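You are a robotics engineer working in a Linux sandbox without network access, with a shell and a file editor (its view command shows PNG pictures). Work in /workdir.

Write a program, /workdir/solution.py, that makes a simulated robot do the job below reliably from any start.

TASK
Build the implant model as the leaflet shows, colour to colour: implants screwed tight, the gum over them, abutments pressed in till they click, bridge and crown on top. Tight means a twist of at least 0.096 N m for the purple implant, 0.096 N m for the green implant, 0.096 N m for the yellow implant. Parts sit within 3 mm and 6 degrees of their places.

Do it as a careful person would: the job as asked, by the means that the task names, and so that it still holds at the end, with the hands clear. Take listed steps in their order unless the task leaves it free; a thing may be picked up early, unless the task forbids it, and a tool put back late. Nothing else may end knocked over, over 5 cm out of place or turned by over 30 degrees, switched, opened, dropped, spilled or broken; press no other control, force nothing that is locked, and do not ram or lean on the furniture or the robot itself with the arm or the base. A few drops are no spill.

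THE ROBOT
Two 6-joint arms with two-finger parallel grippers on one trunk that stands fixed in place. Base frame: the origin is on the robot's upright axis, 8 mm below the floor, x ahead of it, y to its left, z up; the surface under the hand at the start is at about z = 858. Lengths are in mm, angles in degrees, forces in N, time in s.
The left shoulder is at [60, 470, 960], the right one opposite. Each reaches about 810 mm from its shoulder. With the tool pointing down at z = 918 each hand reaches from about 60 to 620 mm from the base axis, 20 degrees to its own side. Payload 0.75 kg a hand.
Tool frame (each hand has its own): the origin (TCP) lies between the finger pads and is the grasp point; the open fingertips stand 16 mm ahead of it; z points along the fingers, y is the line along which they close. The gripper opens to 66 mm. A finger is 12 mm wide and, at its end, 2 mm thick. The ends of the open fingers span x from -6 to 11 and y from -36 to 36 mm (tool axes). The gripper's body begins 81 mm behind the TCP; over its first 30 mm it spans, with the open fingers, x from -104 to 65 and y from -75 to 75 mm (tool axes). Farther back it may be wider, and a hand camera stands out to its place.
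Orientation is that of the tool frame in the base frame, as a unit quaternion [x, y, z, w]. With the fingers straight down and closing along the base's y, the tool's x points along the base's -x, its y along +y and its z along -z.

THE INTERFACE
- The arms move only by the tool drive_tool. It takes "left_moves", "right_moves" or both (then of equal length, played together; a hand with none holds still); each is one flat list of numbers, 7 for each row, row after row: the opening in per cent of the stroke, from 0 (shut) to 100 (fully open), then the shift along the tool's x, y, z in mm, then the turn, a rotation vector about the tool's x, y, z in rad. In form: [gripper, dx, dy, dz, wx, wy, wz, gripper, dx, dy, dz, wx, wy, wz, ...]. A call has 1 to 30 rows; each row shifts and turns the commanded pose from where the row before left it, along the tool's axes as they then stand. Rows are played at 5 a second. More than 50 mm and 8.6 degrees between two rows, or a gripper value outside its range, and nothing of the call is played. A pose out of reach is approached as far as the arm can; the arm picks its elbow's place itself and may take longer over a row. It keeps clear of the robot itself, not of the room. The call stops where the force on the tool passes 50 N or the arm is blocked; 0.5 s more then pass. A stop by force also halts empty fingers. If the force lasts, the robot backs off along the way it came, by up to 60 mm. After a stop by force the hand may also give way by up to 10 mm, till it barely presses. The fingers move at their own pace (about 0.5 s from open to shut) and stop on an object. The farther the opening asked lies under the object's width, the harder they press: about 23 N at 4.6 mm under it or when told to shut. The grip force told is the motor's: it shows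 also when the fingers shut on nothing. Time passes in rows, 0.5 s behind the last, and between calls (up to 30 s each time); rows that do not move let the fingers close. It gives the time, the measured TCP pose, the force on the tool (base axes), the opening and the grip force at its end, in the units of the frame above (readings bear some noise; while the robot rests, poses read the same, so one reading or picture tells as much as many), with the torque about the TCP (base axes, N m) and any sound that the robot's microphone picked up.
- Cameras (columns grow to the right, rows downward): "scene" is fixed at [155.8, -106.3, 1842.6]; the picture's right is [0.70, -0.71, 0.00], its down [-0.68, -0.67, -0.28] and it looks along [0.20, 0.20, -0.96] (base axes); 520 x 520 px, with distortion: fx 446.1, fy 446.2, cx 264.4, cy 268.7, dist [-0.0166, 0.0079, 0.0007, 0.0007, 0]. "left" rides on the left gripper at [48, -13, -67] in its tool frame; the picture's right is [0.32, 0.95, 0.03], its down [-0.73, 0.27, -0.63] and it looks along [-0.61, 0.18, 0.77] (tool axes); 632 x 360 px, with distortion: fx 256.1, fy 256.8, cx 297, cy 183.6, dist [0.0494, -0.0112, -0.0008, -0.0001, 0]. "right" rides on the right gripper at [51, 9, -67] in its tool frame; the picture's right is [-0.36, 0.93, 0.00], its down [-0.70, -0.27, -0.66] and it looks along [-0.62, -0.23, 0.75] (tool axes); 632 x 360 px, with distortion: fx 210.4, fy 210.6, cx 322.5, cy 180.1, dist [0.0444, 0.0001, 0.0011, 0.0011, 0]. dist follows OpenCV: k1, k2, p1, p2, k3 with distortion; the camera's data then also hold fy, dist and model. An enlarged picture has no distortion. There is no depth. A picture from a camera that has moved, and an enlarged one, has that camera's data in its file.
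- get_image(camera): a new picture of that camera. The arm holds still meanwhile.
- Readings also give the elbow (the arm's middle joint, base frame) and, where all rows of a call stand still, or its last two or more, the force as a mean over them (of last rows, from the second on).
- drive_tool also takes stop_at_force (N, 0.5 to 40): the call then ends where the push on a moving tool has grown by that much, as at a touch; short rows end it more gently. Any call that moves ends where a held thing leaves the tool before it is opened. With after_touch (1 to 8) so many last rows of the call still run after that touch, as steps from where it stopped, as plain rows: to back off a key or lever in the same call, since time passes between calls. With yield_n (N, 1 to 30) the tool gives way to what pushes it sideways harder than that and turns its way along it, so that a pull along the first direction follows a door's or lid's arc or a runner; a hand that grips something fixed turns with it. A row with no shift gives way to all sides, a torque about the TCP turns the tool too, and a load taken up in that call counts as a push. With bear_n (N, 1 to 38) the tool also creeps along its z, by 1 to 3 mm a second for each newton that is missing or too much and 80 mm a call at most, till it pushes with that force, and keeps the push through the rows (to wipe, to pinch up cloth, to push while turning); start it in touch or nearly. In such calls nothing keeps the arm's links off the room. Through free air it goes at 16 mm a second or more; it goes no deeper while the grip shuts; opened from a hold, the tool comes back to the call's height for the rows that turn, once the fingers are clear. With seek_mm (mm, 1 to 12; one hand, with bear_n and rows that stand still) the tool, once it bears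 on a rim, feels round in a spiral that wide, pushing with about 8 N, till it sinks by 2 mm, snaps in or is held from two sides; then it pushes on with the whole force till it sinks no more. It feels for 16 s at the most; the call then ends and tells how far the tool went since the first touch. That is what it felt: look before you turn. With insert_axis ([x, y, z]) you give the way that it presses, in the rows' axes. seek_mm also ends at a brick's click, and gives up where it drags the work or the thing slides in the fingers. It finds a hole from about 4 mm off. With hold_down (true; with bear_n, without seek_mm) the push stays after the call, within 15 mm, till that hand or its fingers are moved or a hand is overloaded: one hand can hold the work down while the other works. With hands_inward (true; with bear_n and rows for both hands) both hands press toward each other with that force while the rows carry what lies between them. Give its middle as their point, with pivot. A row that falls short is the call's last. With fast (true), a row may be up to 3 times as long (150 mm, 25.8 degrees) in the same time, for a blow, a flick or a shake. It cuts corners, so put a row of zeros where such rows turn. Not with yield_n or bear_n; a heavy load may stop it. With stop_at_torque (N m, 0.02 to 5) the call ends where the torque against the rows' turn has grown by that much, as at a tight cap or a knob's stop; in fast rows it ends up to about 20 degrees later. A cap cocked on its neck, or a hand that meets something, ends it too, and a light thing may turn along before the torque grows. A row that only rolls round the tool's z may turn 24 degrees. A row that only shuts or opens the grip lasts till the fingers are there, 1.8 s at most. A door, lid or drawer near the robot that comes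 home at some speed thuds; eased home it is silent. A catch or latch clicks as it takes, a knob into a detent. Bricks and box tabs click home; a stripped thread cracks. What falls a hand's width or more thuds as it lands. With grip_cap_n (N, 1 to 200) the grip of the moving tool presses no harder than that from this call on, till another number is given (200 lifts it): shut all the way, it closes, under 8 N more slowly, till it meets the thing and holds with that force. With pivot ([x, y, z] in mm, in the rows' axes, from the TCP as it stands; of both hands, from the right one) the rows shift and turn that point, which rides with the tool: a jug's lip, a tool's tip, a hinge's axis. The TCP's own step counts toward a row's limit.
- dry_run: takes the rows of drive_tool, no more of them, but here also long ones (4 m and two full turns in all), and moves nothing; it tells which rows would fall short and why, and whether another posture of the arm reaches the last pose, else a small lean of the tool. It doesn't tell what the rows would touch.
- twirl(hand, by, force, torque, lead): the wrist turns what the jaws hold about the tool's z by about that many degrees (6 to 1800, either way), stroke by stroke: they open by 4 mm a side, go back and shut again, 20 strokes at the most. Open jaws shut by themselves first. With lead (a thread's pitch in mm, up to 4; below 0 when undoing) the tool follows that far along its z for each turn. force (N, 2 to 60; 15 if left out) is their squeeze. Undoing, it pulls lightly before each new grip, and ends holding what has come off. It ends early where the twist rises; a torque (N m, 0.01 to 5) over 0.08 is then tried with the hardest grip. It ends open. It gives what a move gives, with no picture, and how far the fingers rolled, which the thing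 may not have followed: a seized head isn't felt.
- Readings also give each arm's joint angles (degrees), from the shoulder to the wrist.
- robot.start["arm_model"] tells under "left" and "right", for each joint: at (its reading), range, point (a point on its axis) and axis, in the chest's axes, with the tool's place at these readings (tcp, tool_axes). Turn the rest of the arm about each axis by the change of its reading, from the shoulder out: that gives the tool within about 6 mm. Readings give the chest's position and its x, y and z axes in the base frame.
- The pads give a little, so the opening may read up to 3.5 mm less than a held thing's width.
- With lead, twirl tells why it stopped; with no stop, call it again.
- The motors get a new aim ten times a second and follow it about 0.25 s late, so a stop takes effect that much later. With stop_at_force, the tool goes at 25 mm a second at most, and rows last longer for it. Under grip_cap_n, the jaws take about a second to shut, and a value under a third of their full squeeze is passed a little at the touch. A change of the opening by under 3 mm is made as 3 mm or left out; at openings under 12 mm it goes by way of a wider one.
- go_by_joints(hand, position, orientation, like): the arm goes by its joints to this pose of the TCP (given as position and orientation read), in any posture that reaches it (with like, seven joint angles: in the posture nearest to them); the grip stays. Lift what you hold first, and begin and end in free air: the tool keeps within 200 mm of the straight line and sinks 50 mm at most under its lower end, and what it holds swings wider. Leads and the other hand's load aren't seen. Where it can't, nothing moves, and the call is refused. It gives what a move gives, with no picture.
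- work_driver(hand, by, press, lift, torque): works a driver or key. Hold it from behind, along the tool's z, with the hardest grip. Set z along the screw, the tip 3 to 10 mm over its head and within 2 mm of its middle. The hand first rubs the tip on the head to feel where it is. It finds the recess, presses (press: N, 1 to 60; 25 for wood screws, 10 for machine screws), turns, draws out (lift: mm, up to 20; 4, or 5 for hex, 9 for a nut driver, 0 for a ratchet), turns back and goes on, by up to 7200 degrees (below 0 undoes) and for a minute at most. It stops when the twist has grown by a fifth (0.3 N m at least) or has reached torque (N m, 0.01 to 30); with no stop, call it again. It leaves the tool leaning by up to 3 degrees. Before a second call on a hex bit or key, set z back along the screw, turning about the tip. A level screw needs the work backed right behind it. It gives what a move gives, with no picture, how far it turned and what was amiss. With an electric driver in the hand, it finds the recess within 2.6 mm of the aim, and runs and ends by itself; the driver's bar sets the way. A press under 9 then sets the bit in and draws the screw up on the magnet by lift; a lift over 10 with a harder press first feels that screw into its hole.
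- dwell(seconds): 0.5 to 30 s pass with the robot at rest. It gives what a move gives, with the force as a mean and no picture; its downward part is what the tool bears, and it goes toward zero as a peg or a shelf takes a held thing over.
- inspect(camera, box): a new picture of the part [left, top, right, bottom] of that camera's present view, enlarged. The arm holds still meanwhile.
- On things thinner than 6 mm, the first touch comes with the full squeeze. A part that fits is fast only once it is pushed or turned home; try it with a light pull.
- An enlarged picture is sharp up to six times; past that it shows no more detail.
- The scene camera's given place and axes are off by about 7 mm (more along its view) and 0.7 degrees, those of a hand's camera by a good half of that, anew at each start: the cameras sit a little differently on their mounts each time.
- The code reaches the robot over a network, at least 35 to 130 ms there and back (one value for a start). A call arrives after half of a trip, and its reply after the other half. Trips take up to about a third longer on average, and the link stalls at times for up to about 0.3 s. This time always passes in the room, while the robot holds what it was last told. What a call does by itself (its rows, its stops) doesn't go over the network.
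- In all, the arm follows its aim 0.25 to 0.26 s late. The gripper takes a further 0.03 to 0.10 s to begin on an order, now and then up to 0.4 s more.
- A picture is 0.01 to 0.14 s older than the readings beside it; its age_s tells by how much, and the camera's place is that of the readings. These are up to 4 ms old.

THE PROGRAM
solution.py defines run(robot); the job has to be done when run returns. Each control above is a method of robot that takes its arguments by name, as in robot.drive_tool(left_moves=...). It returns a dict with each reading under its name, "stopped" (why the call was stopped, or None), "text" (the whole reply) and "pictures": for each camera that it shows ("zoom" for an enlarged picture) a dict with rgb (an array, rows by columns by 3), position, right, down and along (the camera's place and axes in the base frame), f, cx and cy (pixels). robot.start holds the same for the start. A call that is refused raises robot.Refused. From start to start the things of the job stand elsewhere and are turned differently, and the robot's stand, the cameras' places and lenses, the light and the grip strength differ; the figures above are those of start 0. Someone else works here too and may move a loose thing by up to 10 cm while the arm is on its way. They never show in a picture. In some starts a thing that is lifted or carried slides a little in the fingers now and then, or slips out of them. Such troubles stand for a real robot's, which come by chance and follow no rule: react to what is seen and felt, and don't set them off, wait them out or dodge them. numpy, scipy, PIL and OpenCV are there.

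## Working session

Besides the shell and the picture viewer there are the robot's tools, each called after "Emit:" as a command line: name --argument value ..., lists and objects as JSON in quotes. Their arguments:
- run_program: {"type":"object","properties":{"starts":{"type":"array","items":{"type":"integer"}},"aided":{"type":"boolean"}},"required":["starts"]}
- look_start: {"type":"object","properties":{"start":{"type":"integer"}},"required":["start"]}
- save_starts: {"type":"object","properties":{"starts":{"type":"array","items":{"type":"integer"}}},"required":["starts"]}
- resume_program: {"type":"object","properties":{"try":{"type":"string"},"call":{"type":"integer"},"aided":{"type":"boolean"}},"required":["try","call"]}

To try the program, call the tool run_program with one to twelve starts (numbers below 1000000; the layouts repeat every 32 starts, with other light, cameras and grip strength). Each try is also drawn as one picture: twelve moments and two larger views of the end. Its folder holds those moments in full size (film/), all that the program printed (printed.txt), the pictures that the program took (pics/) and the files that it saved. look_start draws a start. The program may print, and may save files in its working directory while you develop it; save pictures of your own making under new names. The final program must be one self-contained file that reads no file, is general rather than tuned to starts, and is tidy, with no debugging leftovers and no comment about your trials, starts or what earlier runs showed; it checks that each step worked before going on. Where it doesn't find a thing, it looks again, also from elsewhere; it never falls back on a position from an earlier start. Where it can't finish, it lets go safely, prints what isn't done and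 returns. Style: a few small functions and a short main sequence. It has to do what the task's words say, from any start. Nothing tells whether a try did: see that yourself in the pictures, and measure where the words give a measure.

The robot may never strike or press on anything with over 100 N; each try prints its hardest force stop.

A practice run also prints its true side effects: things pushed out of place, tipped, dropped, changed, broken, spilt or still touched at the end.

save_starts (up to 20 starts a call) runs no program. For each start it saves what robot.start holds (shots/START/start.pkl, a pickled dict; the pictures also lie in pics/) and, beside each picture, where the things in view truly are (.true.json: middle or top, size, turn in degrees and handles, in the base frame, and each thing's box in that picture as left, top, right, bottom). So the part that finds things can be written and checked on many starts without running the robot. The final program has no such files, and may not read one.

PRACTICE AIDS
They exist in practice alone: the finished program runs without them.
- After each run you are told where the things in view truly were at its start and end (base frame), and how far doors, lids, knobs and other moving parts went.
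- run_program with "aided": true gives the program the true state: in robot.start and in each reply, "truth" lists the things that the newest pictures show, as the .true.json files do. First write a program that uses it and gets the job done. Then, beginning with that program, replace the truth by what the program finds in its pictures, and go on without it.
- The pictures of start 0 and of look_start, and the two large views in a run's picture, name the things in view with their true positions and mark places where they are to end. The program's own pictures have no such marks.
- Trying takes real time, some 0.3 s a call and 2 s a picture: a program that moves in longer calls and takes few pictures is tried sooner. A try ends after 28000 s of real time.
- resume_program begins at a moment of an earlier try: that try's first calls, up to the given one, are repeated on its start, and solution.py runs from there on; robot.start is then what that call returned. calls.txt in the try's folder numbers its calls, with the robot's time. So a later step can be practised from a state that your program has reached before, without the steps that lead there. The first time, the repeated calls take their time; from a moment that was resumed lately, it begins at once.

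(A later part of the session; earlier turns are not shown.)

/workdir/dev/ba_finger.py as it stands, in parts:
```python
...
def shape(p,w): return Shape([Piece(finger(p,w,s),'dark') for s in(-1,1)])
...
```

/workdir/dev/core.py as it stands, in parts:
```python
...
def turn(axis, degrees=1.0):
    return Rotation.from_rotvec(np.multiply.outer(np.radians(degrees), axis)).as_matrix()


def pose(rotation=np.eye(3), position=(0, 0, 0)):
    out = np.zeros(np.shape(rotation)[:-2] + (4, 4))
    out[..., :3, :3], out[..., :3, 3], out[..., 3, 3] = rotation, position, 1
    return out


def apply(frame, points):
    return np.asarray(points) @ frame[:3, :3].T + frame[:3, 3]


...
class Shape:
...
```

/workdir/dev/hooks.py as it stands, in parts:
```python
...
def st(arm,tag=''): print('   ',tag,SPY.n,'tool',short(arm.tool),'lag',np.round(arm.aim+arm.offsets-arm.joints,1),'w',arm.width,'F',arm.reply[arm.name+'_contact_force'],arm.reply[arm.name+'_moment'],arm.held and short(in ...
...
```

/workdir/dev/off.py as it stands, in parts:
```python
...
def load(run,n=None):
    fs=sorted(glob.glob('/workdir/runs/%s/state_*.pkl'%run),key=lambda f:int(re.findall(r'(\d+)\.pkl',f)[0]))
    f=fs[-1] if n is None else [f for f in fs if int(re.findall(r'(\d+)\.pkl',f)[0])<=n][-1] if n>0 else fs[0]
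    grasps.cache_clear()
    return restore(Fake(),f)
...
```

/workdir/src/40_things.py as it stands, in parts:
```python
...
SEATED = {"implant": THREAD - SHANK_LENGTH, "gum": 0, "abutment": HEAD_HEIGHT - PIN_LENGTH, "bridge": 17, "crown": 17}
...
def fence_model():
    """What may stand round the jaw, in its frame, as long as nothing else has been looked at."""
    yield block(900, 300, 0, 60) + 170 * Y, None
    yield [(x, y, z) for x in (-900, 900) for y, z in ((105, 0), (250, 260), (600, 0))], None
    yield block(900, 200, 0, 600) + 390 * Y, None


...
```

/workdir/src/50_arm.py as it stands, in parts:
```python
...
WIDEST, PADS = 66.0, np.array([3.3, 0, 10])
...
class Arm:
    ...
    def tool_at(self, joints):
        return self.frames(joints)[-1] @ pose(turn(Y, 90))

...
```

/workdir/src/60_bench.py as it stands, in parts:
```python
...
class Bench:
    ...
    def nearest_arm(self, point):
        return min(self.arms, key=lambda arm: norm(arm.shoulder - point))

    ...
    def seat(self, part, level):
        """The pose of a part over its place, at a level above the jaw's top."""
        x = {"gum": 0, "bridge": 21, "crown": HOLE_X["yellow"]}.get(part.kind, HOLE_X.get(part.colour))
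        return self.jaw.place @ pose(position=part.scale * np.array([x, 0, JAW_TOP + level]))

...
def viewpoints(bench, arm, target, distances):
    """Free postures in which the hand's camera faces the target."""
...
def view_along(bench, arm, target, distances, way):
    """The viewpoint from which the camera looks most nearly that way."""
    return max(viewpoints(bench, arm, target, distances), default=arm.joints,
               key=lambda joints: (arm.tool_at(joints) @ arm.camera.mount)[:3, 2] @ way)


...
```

```bash
cd /workdir && cat src/90*; cat dev/hooks.py; cat exp/all.py; cat build.py
```

```text
# ---------------------------------------------------------------- the steps of the job

CLICK_FORCE = 45
STIFF, TIGHT = .12, .3  # N m at the wrist's motor, of which about .05 is its own friction
INSIDE = {"implant": 8, "gum": 10, "abutment": 4.5, "bridge": 14, "crown": 14}
PRESS_AT = {"gum": (5, 0, 15), "abutment": (0, 0, 30), "bridge": (0, 0, 26), "crown": (0, 0, 26)}


def goal_of(bench, part):
    return bench.seat(part, max(SEATED[part.kind], -14))


def height(bench, part):
    """How far the part is above its seat."""
    return (inv(bench.seat(part, SEATED[part.kind])) @ part.place)[2, 3]


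def unclicked(bench, *newest):
    """Whether one of the abutments put in was not heard to click, or was heard to pop out again."""
    mounted = sum(part.kind == "abutment" and part.level is not None for part in bench.things.values())
    return mounted + len(newest) > sum(arm.clicks for arm in bench.arms)


def press(bench, arm, part, most):
    """Lowers and pushes the held part, till it clicks or up to a force; tells whether it has found its way in."""
    clicks = arm.clicks
    arm.dip(height(bench, part))
    for force in range(0, most, 3):
        if not arm.held or arm.clicks > clicks or most < CLICK_FORCE and height(bench, part) < 1:
            break
        if force > 6 and height(bench, part) > INSIDE[part.kind] or not arm.push(3, part.middle()):
            break
    return arm.held and (arm.clicks > clicks or height(bench, part) < INSIDE[part.kind])


def fingertip_posture(bench, part, point):
    """The arm and its most upright posture that set the shut fingertips on a point of a part."""
    for lean, arm, facing in itertools.product(range(0, 61, 10), bench.arms, (0, 90, -90, 45, -45)):
        tool = pose(turn(Z, heading(point - arm.shoulder)) @ turn(Y, 180 - lean) @ turn(Z, facing), point)
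        joints = arm.solve(tool @ pose(position=(3 * np.sign(tool[2, 0].round(1)) - 4, 0, -16)))
        if joint_margin(joints) > 3 and bench.room(arm, joints[None], 0, [part, bench.jaw, *bench.arms])[0] > 4:
            return arm, joints
    raise Trouble(f"the {part.name} is out of reach for pressing")


def press_on(bench, part, most, along=0):
    """Presses on a part in its place with the shut fingertips, till a click or up to a force."""
    point = apply(goal_of(bench, part), (PRESS_AT[part.kind] + along * X) * part.scale)
    arm, joints = fingertip_posture(bench, part, point)
    park(bench, bench.other(arm))
    arm.opening, clicks = 0, arm.clicks
    if travel(bench, arm, arm.dipped(joints, -30)):
        arm.settle(arm.tool_at(arm.dipped(joints, -20)), [.7, .7, 3, 3, 3, 5], 16 * Z)
        arm.dip(20)
        for _ in range(0, most, 3):
            if arm.clicks == clicks and apply(arm.tool, 16 * Z)[2] > point[2] - 6:
                arm.push(3, point)
        arm.ease()
        arm.dip(-30)


def sits(bench, arm, part):
    """Whether the part, now let go, is seen in its hole, or level on its seat."""
    view = arm.camera.look(part.corners(), 10).behind(bench.solids(part))
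    place, score = refit(part, part.place, view, [1, 1, 2, 2, 2, 4])
    if score < .7:
        place, score = max((place, score), leaning(bench, part, view, part.middle()), key=lambda found: found[1])
    if score > (.45 if part.round else .75):
        part.place = place
    elif not visit(bench, arm, part, view_along(bench, arm, part.middle(), (150, 220), X - Z)):
        return False
    off = min((gap(twin, part.place) for twin in twins(part, bench.seat(part, SEATED[part.kind]))), key=norm)
    if part.round:
        return np.all(abs(off) < [6, 6, 14, 12, 12, 180])
    return np.all(abs(off) < [5, 5, 5, 4, 4, 4]) and off[2] < 2.5


def within_reach(bench, arm, put):
    """Whether the held part can be brought to its place as it now sits in the hand."""
    joints = arm.solve(tool_for(arm.held, arm.grasp, goal_of(bench, arm.held), put.tool))
    return joint_margin(joints) > -3 and np.min(bench.room(arm, joints[None], arm.width, [arm.held])) > -3


def insert(bench, part, put):
    """Lowers the held part on to its place and lets go once it is in; tells whether it is."""
    arm, planned = put.arm, inv(put.tool) @ put.place

    def above(clearance, aside=(0, 0, 0)):
        tool = tool_for(part, arm.grasp, bench.seat(part, ENTRY[part.kind] - 3), put.tool)
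        return arm.dipped(arm.solve(shifted(tool, aside)), -3 - clearance)

    for aside in (0 * X, 0 * X, *turn(Z, [0, 180, 90, 270, 45, 225, 135, 315]) @ (1.6 * X)):
        if not (hover(bench, arm, lambda: above(32)) and check_hold(bench, arm) and within_reach(bench, arm, put)):
            break
        arm.follow([above(32), above(5)], .3)
        arm.settle(arm.tool_at(above(5, aside)), [.5, .5, 2, 1.2, 1.2, 4 if part.round else .5], arm.grasp[:3, 3])
        most = CLICK_FORCE if part.kind == "abutment" and norm((arm.grasp - planned)[:3, 3]) < 9 else 6
        inside = arm.held and press(bench, arm, part, most)
        arm.ease()
        if inside:
            let_go(arm, put.opening)
            return True
        arm.follow([above(12)], .2)
    return False


def on_head(arm, part, lean, rolls):
    """Postures that hold an implant's head, the hand leaning and rolled round the implant by these angles."""
    facings = pose(turn(Z, heading(part.middle() - arm.shoulder) - np.asarray(rolls)), part.place[:3, 3])
    return arm.solve(facings @ grasp(40 * part.scale * Z, 0, -lean, 0, 10.5))


def longest_stroke(bench, part):
    """The arm, its lean and the first and last angle of the longest free stroke round an implant."""
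    found, rolls = [], np.arange(-160, 161, 4)
    for arm, lean in itertools.product(bench.arms, range(0, 46, 5)):
        postures = on_head(arm, part, lean, rolls)
        barred = rolls[(joint_margin(postures) < 0) | (bench.room(arm, postures, 34, [part, *bench.arms])[0] < 1)]
        first, last = max(barred[barred <= 0], default=-164) + 4, min(barred[barred >= 0], default=164) - 4
        if last - first > 30:
            found.append((last - first - 2 * lean, arm, lean, first, last))
    if not found:
        raise Trouble(f"the {part.name} is out of reach for turning")
    return max(found, key=lambda stroke: stroke[0])[1:]


def twist(arm):
    return -np.dot(arm.reply[f"{arm.name}_moment"], arm.tool[:3, 2])


def stroke(bench, arm, part, lean, roll, last):
    """Turns the gripped implant on, bearing down so that the jaw stays put, in small steps near the end.

    Returns how sure it is to be tight: 2 for a hard stop, 1 for a stiff stretch, on which the pads may slip."""
    stiff = []
    while roll < last and len(stiff) < 9:
        near = part.level < 2 - SHANK_LENGTH
        step = min(48 if not near else 6 if not stiff else 2 if stiff[-1] < TIGHT else .7, last - roll)
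        bench.fix(part, max(part.level - PITCH * step / 360, -SHANK_LENGTH))
        if not arm.follow(on_head(arm, part, lean, np.linspace(roll, roll + step, 7)[1:]), .8, 5):
            break
        if arm.width < 24 * part.scale - 4:
            break
        roll, stiff = roll + step, stiff + [twist(arm)] if near and twist(arm) > STIFF else []
        if stiff and (min(stiff[-2:]) > TIGHT or stiff[-1] > 1.3 * TIGHT):
            return 2
    return int(len(stiff) > 4 and max(stiff) > (STIFF + TIGHT) / 2)


def tighten(bench, part):
    """Screws an implant in, stroke by stroke, until it is felt tight in more than one grip."""
    arm, lean, first, last = longest_stroke(bench, part)
    park(bench, bench.other(arm))
    arm.opening, sure, before = 34, 0, bench.jaw.place
    for _ in range(1500 // (last - first) + 4):
        start = max(first, -20) if sure else first
        if not hover(bench, arm, lambda: arm.dipped(on_head(arm, part, lean, start), -HOVER)):
            break
        jaw_turned, before = gap(bench.jaw.place, before)[5] > 4, bench.jaw.place
        if sure and jaw_turned:
            return True
        descend(arm, arm.tool_at(on_head(arm, part, lean, start)), HOVER, 1.2)
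        gripped = arm.grip(0) and abs(arm.width - 24 * part.scale + 1) < 2.2
        felt = gripped and stroke(bench, arm, part, lean, start, last)
        sure = felt and sure + felt
        arm.ease()
        let_go(arm, 34, HOVER)
        if sure > 2 or not gripped:
            break
    return sure > 2


def screw_in(bench, part):
    """Tells whether the implant got tight, or else that it isn't in its hole after all."""
    level = SEATED[part.kind]
    for _ in range(4):
        bench.fix(part, level)
        if tighten(bench, part):
            return True
        refresh(bench, bench.jaw)
        level, part.level = part.level, None
        if not sits(bench, bench.nearest_arm(part.middle()), part):
            return False
    raise Trouble(f"the {part.name} did not get tight")


def secure(bench, arm, part):
    """Finishes a part that has been put in its place; tells whether it is tight, clicked in or right down."""
    if part.kind == "implant":
        return sits(bench, arm, part) and screw_in(bench, part)
    if part.kind == "abutment":
        if unclicked(bench, part) and sits(bench, arm, part):
            press_on(bench, part, CLICK_FORCE)
        return not unclicked(bench, part)
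    if sits(bench, arm, part):
        return True
    viewpoint = arm.joints
    press_on(bench, part, 15)
    part.place, arm.opening = shifted(part.place, -height(bench, part) * Z), WIDEST
    park(bench, bench.other(arm))
    return travel(bench, arm, viewpoint) and sits(bench, arm, part)


def clear_way(bench, part, eager):
    """Moves what lies on the part or on the jaw, or stands too near for a good grasp; tells whether it did."""
    for other in bench.loose(part):
        if other.kind in SEATED and (lies_on(other, part) or lies_on(other, bench.jaw)):
            if shift_by_plan(bench, other, lambda: plan_move(bench, other, goal_of(bench, other), direct=False)):
                return True
    take = plan_move(bench, part, goal_of(bench, part))[0]
    return (eager or take is None or take.score < -7.5) and make_room(bench, part)


def mount(bench, part):
    """Gets a part on to its place from wherever it lies, by way of the table if it needs another grasp."""
    for attempt in range(16):
        refresh(bench, part)
        goal = goal_of(bench, part)
        put = not clear_way(bench, part, attempt > 5) and fetch(bench, part, lambda: plan_move(bench, part, goal))
        if put and put.place is not goal:
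            set_down(bench, put)
        elif put and within_reach(bench, put.arm, put) and insert(bench, part, put) and secure(bench, put.arm, part):
            return bench.fix(part, -SHANK_LENGTH if part.kind == "implant" else SEATED[part.kind])
        put_away(bench)
    raise Trouble(f"the {part.name} would not go on its place")


def click_again(bench, teeth):
    """Presses on the teeth, over their abutments, if one of these has popped out meanwhile."""
    for along in (-42, 42, -42, 42) if teeth.kind == "bridge" else (0, 0):
        if unclicked(bench):
            press_on(bench, teeth, CLICK_FORCE, along)
    if unclicked(bench):
        print(f"An abutment under the {teeth.name} has not clicked in again.")


def run(robot):
    bench = Bench(robot)
    steps = [f"{c} implant" for c in COLOURS] + ["gum"] + [f"{c} abutment" for c in COLOURS] + ["bridge", "crown"]
    try:
        prepare(bench)
        while steps:
            part = bench.things[steps[0]]
            mount(bench, part)
            if part.colour == "ivory":
                click_again(bench, part)
            steps.pop(0)
    except (Trouble, robot.Refused) as trouble:
        print(f"Stopped: {trouble}. Not done: {', '.join(steps)}.")
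    with contextlib.suppress(Trouble, robot.Refused):
        put_away(bench)
        park(bench)

# ======== DEV HOOKS
import sys,time,pickle,os,traceback
np.set_printoptions(precision=1,suppress=True,linewidth=200)
class Spy:
    def __init__(s,robot):
        s.robot=robot;s.n=0;s.start=robot.start;s.Refused=robot.Refused;s.T={};s.clock=0;s.see(robot.start);s.t0=time.time();s.pic=0;s.log=open('moves.txt','w',buffering=1)
    def see(s,r):
        s.T.update({t['name']:t for t in r.get('truth') or []});s.clock=r.get('clock',s.clock)
    def __getattr__(s,name):
        def f(**k):
            s.n+=1;r=getattr(s.robot,name)(**k);s.see(r);s.pic+=name in('inspect','get_image')
            extra=[l for l in r['text'].split('\n') if l and not l.startswith(('clock','left_','right_','chest','left joints','right joints','stops so far'))] if name not in('inspect','get_image') else []
            h=k.get('hand') or ('left' if 'left_moves' in k else 'right' if 'right_moves' in k else None)
            if h: print(s.n,sys._getframe(2).f_code.co_name,sys._getframe(3).f_code.co_name,h[0],r[h+'_position'],np.delete(r[h+'_joint angles'],2),r[h+'_gripper_width'],'F',r[h+'_contact_force'],r[h+'_moment'],file=s.log)
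            if extra or r['stopped']: print('   <%d %s>'%(s.n,name),r['stopped'] or '','' if r['stopped'] else ' | '.join(extra)[:200])
            return r
        return f
SPY=None
def short(v):
    if isinstance(v,(Thing,Arm,Camera)): return v.name
    if isinstance(v,np.ndarray) and v.shape==(4,4): return '%s t%.1f/%.0f h%.1f'%(v[:3,3],angle(v[:3,2],Z),heading(v[:3,2]),heading(v[:3,0]))
    if isinstance(v,float): return '%.2f'%v
    if isinstance(v,(Bench,View)): return ''
    if isinstance(v,(tuple,list)): return '('+' '.join(short(x) for x in v[:9]).strip()+')'
    return str(v)[:90]
DEPTH=[0]
def trace(*names,enter=False):
    for name in names:
        owner,_,n=name.rpartition('.')
        if not owner and n not in globals(): continue
        f=getattr(globals()[owner],n) if owner else globals()[n]
        def g(*a,f=f,n=n,**k):
            head=lambda:'%s[%d %.0fs] %s%s'%(' '*DEPTH[0],SPY.n,SPY.clock,n,short(a))
            if enter: print(head())
            DEPTH[0]+=1
            try: r=f(*a,**k)
            except Exception as e: print(' '*DEPTH[0],n,'RAISED',repr(e)[:200]);raise
            finally: DEPTH[0]-=1
            if not enter: print(head(),'->',short(r))
            elif r is not None: print(' '*DEPTH[0],n,'->',short(r))
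            return r
        setattr(globals()[owner],n,g) if owner else globals().update({n:g})
def drawn(v,items):
    im=np.ascontiguousarray(np.uint8(np.clip(v.rgb[:,:,::-1],0,255)))
    for sh,T in items:
        for u in v.project(apply(T,sh.between(outline(sh,T,v)[0]))): cv2.circle(im,(int(u[0]*16),int(u[1]*16)),16,(0,0,255),-1,cv2.LINE_AA,4)
    return im
_fit=Thing.fit;BEST={}
def fit_hook(self,start,view,*a):
    r=_fit(self,start,view,*a);key='fits/%04d_%s.jpg'%(SPY.n,self.name.replace(' ','_'))
    if r[1]>=BEST.get(key,0):
        BEST[key]=r[1];im=drawn(view,[(self.shapes[-1],r[0])]);cv2.putText(im,'%.2f'%r[1],(4,im.shape[0]-8),0,.8,(0,0,255),2);cv2.imwrite(key,im)
    return r
Thing.fit=fit_hook
TRUE={'jaw':'jawbone model','gum':'gum mask','bridge':'dental bridge','crown':'single crown','tall stand':'implant stand','low stand':'abutment stand','leaflet':'implant model leaflet'}
def compare(b,names=None):
    j=SPY.T.get('jawbone model');o=b.jaw.middle()-j['centre'] if j else np.zeros(3)
    for n,t in b.things.items():
        if names and n not in names: continue
        r=SPY.T.get(TRUE.get(n,n))
        print('  =',n,None if t.place is None else short(t.place),*(['| err',None if t.place is None else t.middle()-o-r['centre'],'true',r['centre'],r['tilt'],r['yaw']] if r else []))
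def snapshot(b):
    st=dict(table=b.table,things={n:{k:v for k,v in vars(t).items() if k not in('shape','shapes','models','attitudes','odd')} for n,t in b.things.items()},
      cams=[(c.mount,c.whites,c.whole) for c in [a.camera for a in b.arms]+[b.scene]],
      arms=[dict({k:getattr(a,k) for k in('offsets','slack','opening','grasp','aim','clicks')},held=a.held and a.held.name) for a in b.arms],
      reply={k:v for a in b.arms for k,v in a.reply.items() if k.startswith(a.name)},n=SPY.n,T=SPY.T,extra={},homes={t.name:p for t,p in b.homes.items()},top=b.top.corners)
    pickle.dump(st,open('state_%d.pkl'%SPY.n,'wb'));print('SNAPSHOT',SPY.n)
def restore(robot,path):
    st=pickle.load(open(path,'rb'));robot.start={**st['reply'],'pictures':dict(zip(('left','right','scene'),[c[2] for c in st['cams']]))};robot.n=st['n'];robot.T={**st['T'],**robot.T}
    robot.start['clock']=0;b=Bench(robot);b.table=st['table'];b.top=Piece(st['top']);b.homes={b.things[n]:p for n,p in st.get('homes',{}).items()}
    for n,d in st['things'].items(): vars(b.things[n]).update(d);b.things[n].resize(d['scale'])
    if b.things['gum'].level is not None: b.fix(b.things['gum'],0)
    for c,d in zip([a.camera for a in b.arms]+[b.scene],st['cams']): c.mount,c.whites=d[:2]
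    for a,d in zip(b.arms,st['arms']): vars(a).update(d);a.held=b.things.get(d['held']);a.note(robot.start)
    return b
def begin(robot):
    global SPY
    sys.stdout=open('out.txt','w',buffering=1);os.makedirs('fits',exist_ok=True);SPY=Spy(robot);return SPY
def st(arm,tag=''): print('   ',tag,SPY.n,'tool',short(arm.tool),'lag',np.round(arm.aim+arm.offsets-arm.joints,1),'w',arm.width,'F',arm.reply[arm.name+'_contact_force'],arm.reply[arm.name+'_moment'],arm.held and short(inv(B.seat(arm.held,0))@arm.held.place) or '')
def tr(b,*names):
    b.scene.look(b.jaw.corners(),20)
    print('    T',*[(n,r['centre'],r['tilt'],r['yaw']) for n in ('jaw',)+names for r in [SPY.T[TRUE.get(n,n)]]])
def after(name,f):
    owner,_,n=name.rpartition('.');o=getattr(globals()[owner],n) if owner else globals()[n]
    def g(*a,**k):
        r=o(*a,**k);f(*a);return r
    setattr(globals()[owner],n,g) if owner else globals().update({n:g})

def wrap(d): return (d+180)%360-180

def quiet(name,good=True):
    def f(*a,o=globals()[name],**k):
        r=o(*a,**k)
        if bool(r)!=good: print('%s[%d %.0fs] %s%s ->'%(' '*DEPTH[0],SPY.n,SPY.clock,name,short(a)),r)
        return r
    globals()[name]=f
for n in ('glimpse','travel','check_hold','descend','take_up','visit','within_reach'): quiet(n)
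trace('longest_stroke','sweep','press','sits','plan_aside','press_on');after('sits',lambda b,a,p:print('   sits',short(inv(b.seat(p,0))@p.place)));quiet('search')
_short=short
def short(v):
    if isinstance(v,Reach): return '<%.1f %s %s t%.0f o%.0f w%.0f>'%(v.score,v.arm.name,v.tool[:3,3].round(),180-angle(v.tool[:3,2],Z),v.opening,v.width)
    return _short(v)
_pm=plan_move
def plan_move(b,p,g,**k):
    t=time.time();r=_pm(b,p,g,**k)
    if sys._getframe(1).f_code.co_name=='clear_way' and r[0] and r[0].score>-7.5: return r
    print('  [%d] plan'%SPY.n,short(p.place),short(r),'GOAL' if r[1] and r[1].place is g else 'stage','%.1fs'%(time.time()-t));return r
trace('tighten','insert','set_down','mount',enter=True)
after('press',lambda b,a,p,m:st(a,'pressed %d'%m))
after('check_hold',lambda b,a:print('   [%d] grasp'%SPY.n,short(a.grasp),a.width))
TW={};_tw=twist
after('twist',lambda a:TW.update({SPY.n:round(100*_tw(a))}))
_stroke=stroke
def stroke(b,a,p,*x):
    r=_stroke(b,a,p,*x)
    if r or max(TW.values(),default=0)>15: print('   tw',*list(TW.values())[-14:],'->',r,'level %.1f'%p.level,'z %.0f'%(apply(inv(p.place),apply(a.tool,[3.3,0,10.5]))[2]/p.scale),'w',a.width,'jaw',b.jaw.place[:2,3],'%.1f'%heading(b.jaw.place[:,0]))
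    TW.clear();return r
after('refresh',lambda b,p:(compare(b,[p.name]),snapshot(b)))
after('prepare',lambda b:(print('scale',b.jaw.scale),compare(b)))
_refit=refit
def refit(t,start,v,slack,axes=np.eye(3)):
    r=_refit(t,start,v,slack,axes);who=sys._getframe(1).f_code.co_name
    if who!='glimpse' and r[1]<.7: print('   [%d] low score'%SPY.n,who,round(r[1],2))
    if t.colour=='ivory' or r[1]<.8:
        pickle.dump(dict(name=t.name,scale=t.scale,who=who,rgb=np.float16(v.rgb),camera=v.camera,f=v.f,centre=v.centre,start=start,slack=slack,axes=axes,result=r,
          blockers=[([(p.corners,p.colour,p.sign) for p in s.pieces],pl) for s,pl in v.blockers]),open('fits/%04d_%s.pkl'%(SPY.n,t.kind),'wb'))
    return r
_ch=check_hold
def check_hold(b,a):
    p=a.held;g=a.grasp;r=_ch(b,a)
    if p and p.kind!='stand':
        sc=BEST.get('fits/%04d_%s.jpg'%(SPY.n,p.name.replace(' ','_')),0);d=gap(g@pose(position=apply(inv(g),PADS)),a.grasp@pose(position=apply(inv(g),PADS)))
        if sc<.6 or norm(d[:3])>4 or norm(d[3:])>12: print('   [%d] hold'%SPY.n,round(sc,2),d.round())
    return r
def verdict(b):
    overview(b);T=SPY.T;j=T.get('jawbone model')
    if not j: return
    s=j['size'][0]/210;R=turn(Z,j['yaw']);bad=[]
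    for n,t in b.things.items():
        if t.kind not in SEATED: continue
        r=T.get(TRUE.get(n,n))
        if not r: bad.append(n+' unseen');continue
        x={"gum": 0, "bridge": 21, "crown": -63}.get(t.kind, HOLE_X.get(t.colour));z=57+dict(implant=-8,gum=7.5,abutment=20,bridge=33.5,crown=33.5)[t.kind]-28.5
        e=(np.array(r['centre'])-j['centre'])@R-s*np.array([x,0,z]);print('  V',n,e,r['tilt'],wrap(r['yaw']-j['yaw']))
        if norm(e)>2.5 or r['tilt']>3: bad.append(n)
    print('VERDICT',bad or 'OK',unclicked(b));print('VERDICT',len(bad) or 'OK',unclicked(b),file=sys.__stdout__)
_run=run;_Bench=Bench;RESUME=None
def run(robot):
    robot=begin(robot)
    class Bn(_Bench):
        def __new__(c,r):
            global B;globals()['Bench']=_Bench;B=restore(r,RESUME) if RESUME else _Bench(r);return B
    globals()['Bench']=Bn
    if RESUME:
        m=mount
        globals().update(prepare=lambda b:0,mount=lambda b,p:p.level is None and m(b,p))
    try: _run(robot)
    except Exception: print(traceback.format_exc())
    verdict(B);print('real',time.time()-robot.t0)
import glob,sys
src=''.join(open(f).read() for f in sorted(glob.glob('/workdir/src/*.py'))).rstrip()+'\n'
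open('/workdir/dev/core.py','w').write(src)
if sys.argv[1:]==['final']: open('/workdir/solution.py','w').write(src)
elif sys.argv[1:]: open('/workdir/solution.py','w').write(src+open('/workdir/dev/hooks.py').read()+open('/workdir/exp/%s.py'%sys.argv[1]).read())
compile(src,'core','exec')
import dis,builtins,types
def names(c):
    for i in dis.get_instructions(c): yield i.opname,i.argval
    for k in c.co_consts:
        if isinstance(k,types.CodeType): yield from names(k)
N=[(o,a) for o,a in names(compile(open('/workdir/solution.py').read(),'s','exec')) if isinstance(a,str)]
und={a for o,a in N if o in('LOAD_GLOBAL','LOAD_NAME')}-{a for o,a in N if o in('STORE_NAME','STORE_GLOBAL')}-set(dir(builtins))
if und: print('UNDEFINED',und)
```

```bash
cd /workdir && python - <<'EOF'
s=open('dev/hooks.py').read()
s=s.replace("st=pickle.load(open(path,'rb'));robot.start=","st=pickle.load(open(path,'rb'));M={'first lamp':'right lamp','second lamp':'left lamp'}\n    for key in ('things','homes'): st[key]={M.get(n,n):(dict(v,name=M.get(n,n)) if key=='things' else v) for n,v in st.get(key,{}).items()}\n    robot.start=")
open('dev/hooks.py','w').write(s)
EOF
python build.py all; cat dev/off.py; ls runs/039_start80 | head -30
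```

```text
"offline: restore a snapshot.  usage: from off import *; b=load('024_start7',79)"
import glob,re
src=open('/workdir/dev/core.py').read()+open('/workdir/dev/hooks.py').read()
exec(src,globals())
Thing.fit=_fit
class Fake: T={}
def load(run,n=None):
    fs=sorted(glob.glob('/workdir/runs/%s/state_*.pkl'%run),key=lambda f:int(re.findall(r'(\d+)\.pkl',f)[0]))
    f=fs[-1] if n is None else [f for f in fs if int(re.findall(r'(\d+)\.pkl',f)[0])<=n][-1] if n>0 else fs[0]
    grasps.cache_clear()
    return restore(Fake(),f)
def topview(b,extra=(),name='/workdir/tmp/top.png',k=1.0):
    im=np.full((int(560*k),int(1200*k),3),255,np.uint8)
    P=lambda p:np.int32(np.c_[(650-p[:,1])*k,(780-p[:,0])*k])
    C=dict(yellow=(0,200,230),purple=(200,0,160),green=(0,160,0),pink=(150,150,255),wood=(80,140,190),ivory=(190,190,190),dark=(40,40,40),bone=(170,210,220),paper=(230,230,230))
    cv2.polylines(im,[cv2.convexHull(P(b.top.corners))],True,(255,200,200))
    for t in b.things.values():
        if t.place is not None:
            for p in sorted(t.shape.pieces,key=lambda p:p.middle[2]):
                h=cv2.convexHull(P(apply(t.place,p.corners)))
                if p.colour in C: cv2.fillConvexPoly(im,h,C[p.colour])
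                cv2.polylines(im,[h],True,(0,0,0))
    for p in P(np.reshape(extra,(-1,3))): cv2.circle(im,tuple(map(int,p)),2,(0,0,255),-1)
    cv2.imwrite(name,im)
calls.txt
film
film.png
fits
moves.txt
out.txt
pics
printed.txt
solution.py
state_237.pkl
state_263.pkl
state_415.pkl
state_559.pkl
state_586.pkl
state_620.pkl
state_646.pkl
state_663.pkl
state_687.pkl
state_719.pkl
state_737.pkl
state_767.pkl
state_795.pkl
state_85.pkl
```

```bash
cd /workdir/dev && python -u - <<'EOF'
from off import *
import time
for run in ('039_start80','039_start84','039_start73','039_start64','039_start66'):
    b=load(run,-1)
    print(run,[(n,None if b.things[n].place is None else b.things[n].place[:2,3].round()) for n in ('left lamp','right lamp','leaflet','jaw')])
    keep={n:t.place for n,t in b.things.items()}
    for n,t in b.things.items():
        if n not in('jaw','leaflet'): t.place=None
    b.fences=[(Shape(fence_model()), pose(turn(Z, -90), b.jaw.place[:3, 3]))]
    for side in (-1,1):
        spot=apply(b.things['leaflet'].place,280*side*X)
        arm=b.nearest_arm(spot);arm.opening=WIDEST
        t=time.time();vp=viewpoints(b,arm,spot,(200,450));q=view_along(b,arm,spot,(200,450),-Z)
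        cam=arm.tool_at(q)@arm.camera.mount
        print('  ',side,spot.round(),arm.name,len(vp),q.round(),cam[:3,3].round(),cam[:3,2].round(2),round(time.time()-t,1))
    b=load(run)
    for n in ('bridge','crown','gum'):
        p=b.things[n];mid=apply(b.seat(p,SEATED[p.kind]),p.shape.middle)
        for arm in b.arms:
            arm.opening=50
            q=view_along(b,arm,mid,(150,220),X-Z);cam=arm.tool_at(q)@arm.camera.mount
            print('  ',n,arm.name,q.round(),cam[:3,2].round(2))
EOF
```

```text
039_start80 [('left lamp', None), ('right lamp', None), ('leaflet', array([616.,  27.])), ('jaw', array([364., -64.]))]
   -1 [632. 307. 845.] left 118 [-35. -12. 104.  38.  49. 149.] [ 435.  301. 1228.] [ 0.3  0.  -1. ] 0.1
   1 [ 601. -252.  851.] right 186 [  42.    8.   73.  -31.   74. -138.] [ 471. -227. 1234.] [ 0.1 -0.  -1. ] 0.1
   bridge left [ -72.   16.   92.   35.   30. -135.] [ 0.7  0.  -0.7]
   bridge right [56. 12. 81. -3. 77. 50.] [ 0.7  0.  -0.8]
   crown left [-58.  28.  62.  -1.  76. -60.] [ 0.7  0.1 -0.8]
   crown right [61. 27. 57. -4. 86. 54.] [ 0.7  0.  -0.8]
   gum left [ -71.   14.  100.   41.   25. -141.] [ 0.7  0.  -0.7]
   gum right [  68.   -1.  127.  -75.   24. -164.] [ 0.7 -0.1 -0.7]
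039_start84 [('left lamp', None), ('right lamp', None), ('leaflet', array([683., 104.])), ('jaw', array([422., -34.]))]
   -1 [707. 382. 854.] left 143 [-28.   5.  93.  47.  49. 125.] [ 522.  331. 1178.] [ 0.3  0.1 -0.9] 0.1
   1 [ 658. -175.  858.] right 222 [  40.   20.   50.  -25.   76. -163.] [ 519. -172. 1264.] [ 0.1 -0.  -1. ] 0.1
   bridge left [-70.  18. 101.  85.  30. 139.] [ 0.7 -0.  -0.7]
   bridge right [ 77.  51.  43. -63. 108. -48.] [ 0.7 -0.  -0.7]
   crown left [-66.   5. 120.  98.  27. 126.] [ 0.7 -0.  -0.7]
   crown right [56. 13. 83.  4. 47. 86.] [ 0.7  0.  -0.7]
   gum left [-69.  17. 108.  97.  29. 126.] [ 0.7 -0.  -0.7]
   gum right [  61.    5.  118.  -85.   19. -154.] [ 0.7 -0.1 -0.7]
039_start73 [('left lamp', None), ('right lamp', None), ('leaflet', array([722.,  78.])), ('jaw', array([434., -62.]))]
   -1 [801. 346. 851.] left 40 [-33.  11.  92.  68.  56.  79.] [ 519.  332. 1163.] [ 0.6 -0.1 -0.8] 0.1
   1 [ 643. -191.  850.] right 255 [  44.   39.   40.  -42.   82. -137.] [ 565. -146. 1154.] [ 0.1 -0.1 -1. ] 0.1
   bridge left [-59.  26.  75.  -0.  36. -88.] [ 0.7 -0.  -0.7]
   bridge right [46. 18. 72.  9. 80. 39.] [ 0.7  0.  -0.8]
   crown left [ -58.    7.  103.   18.   18. -116.] [ 0.7  0.  -0.7]
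   crown right [49. 10. 91. 19. 42. 65.] [ 0.7  0.  -0.7]
   gum left [-58.  24.  83.  -3.  30. -84.] [ 0.7 -0.  -0.7]
   gum right [47. 21. 71.  9. 77. 40.] [ 0.7  0.  -0.8]
039_start64 [('left lamp', None), ('right lamp', None), ('leaflet', array([732.,  85.])), ('jaw', array([423.,  24.]))]
   -1 [711. 365. 860.] left 148 [-21.  -4.  89.  28.  49. 161.] [ 515.  359. 1243.] [ 0.3  0.  -1. ] 0.1
   1 [ 753. -194.  859.] right 83 [  41.   14.   77.  -43.   49. -153.] [ 517. -163. 1214.] [ 0.4 -0.1 -0.9] 0.1
   bridge left [ -62.    2.  108.   32.   22. -132.] [ 0.7  0.  -0.7]
   bridge right [53. 12. 85.  6. 48. 77.] [ 0.7  0.  -0.7]
   crown left [-71.  47.  42.  53. 109.  36.] [ 0.7 -0.1 -0.7]
   crown right [60. 23. 72. -7. 47. 93.] [ 0.7  0.  -0.7]
   gum left [-52.  26.  65.  -3.  71. -58.] [ 0.7  0.1 -0.8]
   gum right [54. 17. 84.  5. 45. 78.] [ 0.7  0.  -0.7]
039_start66 [('left lamp', None), ('right lamp', None), ('leaflet', array([675., 102.])), ('jaw', array([388., -48.]))]
   -1 [708. 380. 857.] left 68 [-18. -13. 110.  41.  28. 130.] [ 472.  411. 1212.] [ 0.4 -0.1 -0.9] 0.1
   1 [ 641. -176.  858.] right 173 [  41.   16.   56.  -27.   73. -164.] [ 502. -173. 1264.] [ 0.1 -0.  -1. ] 0.1
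   bridge left [-62.  17.  90.   1.  31. -98.] [ 0.7 -0.  -0.7]
   bridge right [  65.   -3.  124.  -82.   21. -158.] [ 0.7 -0.1 -0.7]
   crown left [-58.  30.  58.   4.  84. -57.] [ 0.8  0.  -0.7]
   crown right [57. 10. 89.  5. 43. 83.] [ 0.7  0.  -0.7]
   gum left [ -67.   11.  105.   38.   17. -150.] [ 0.7  0.  -0.7]
   gum right [  66.    2.  122.  -92.   22. -147.] [ 0.7 -0.1 -0.7]
```

```bash
cd /workdir && python build.py all && rm -rf tmp/src_040 && cp -r src tmp/src_040
```

```text
(no output)
```

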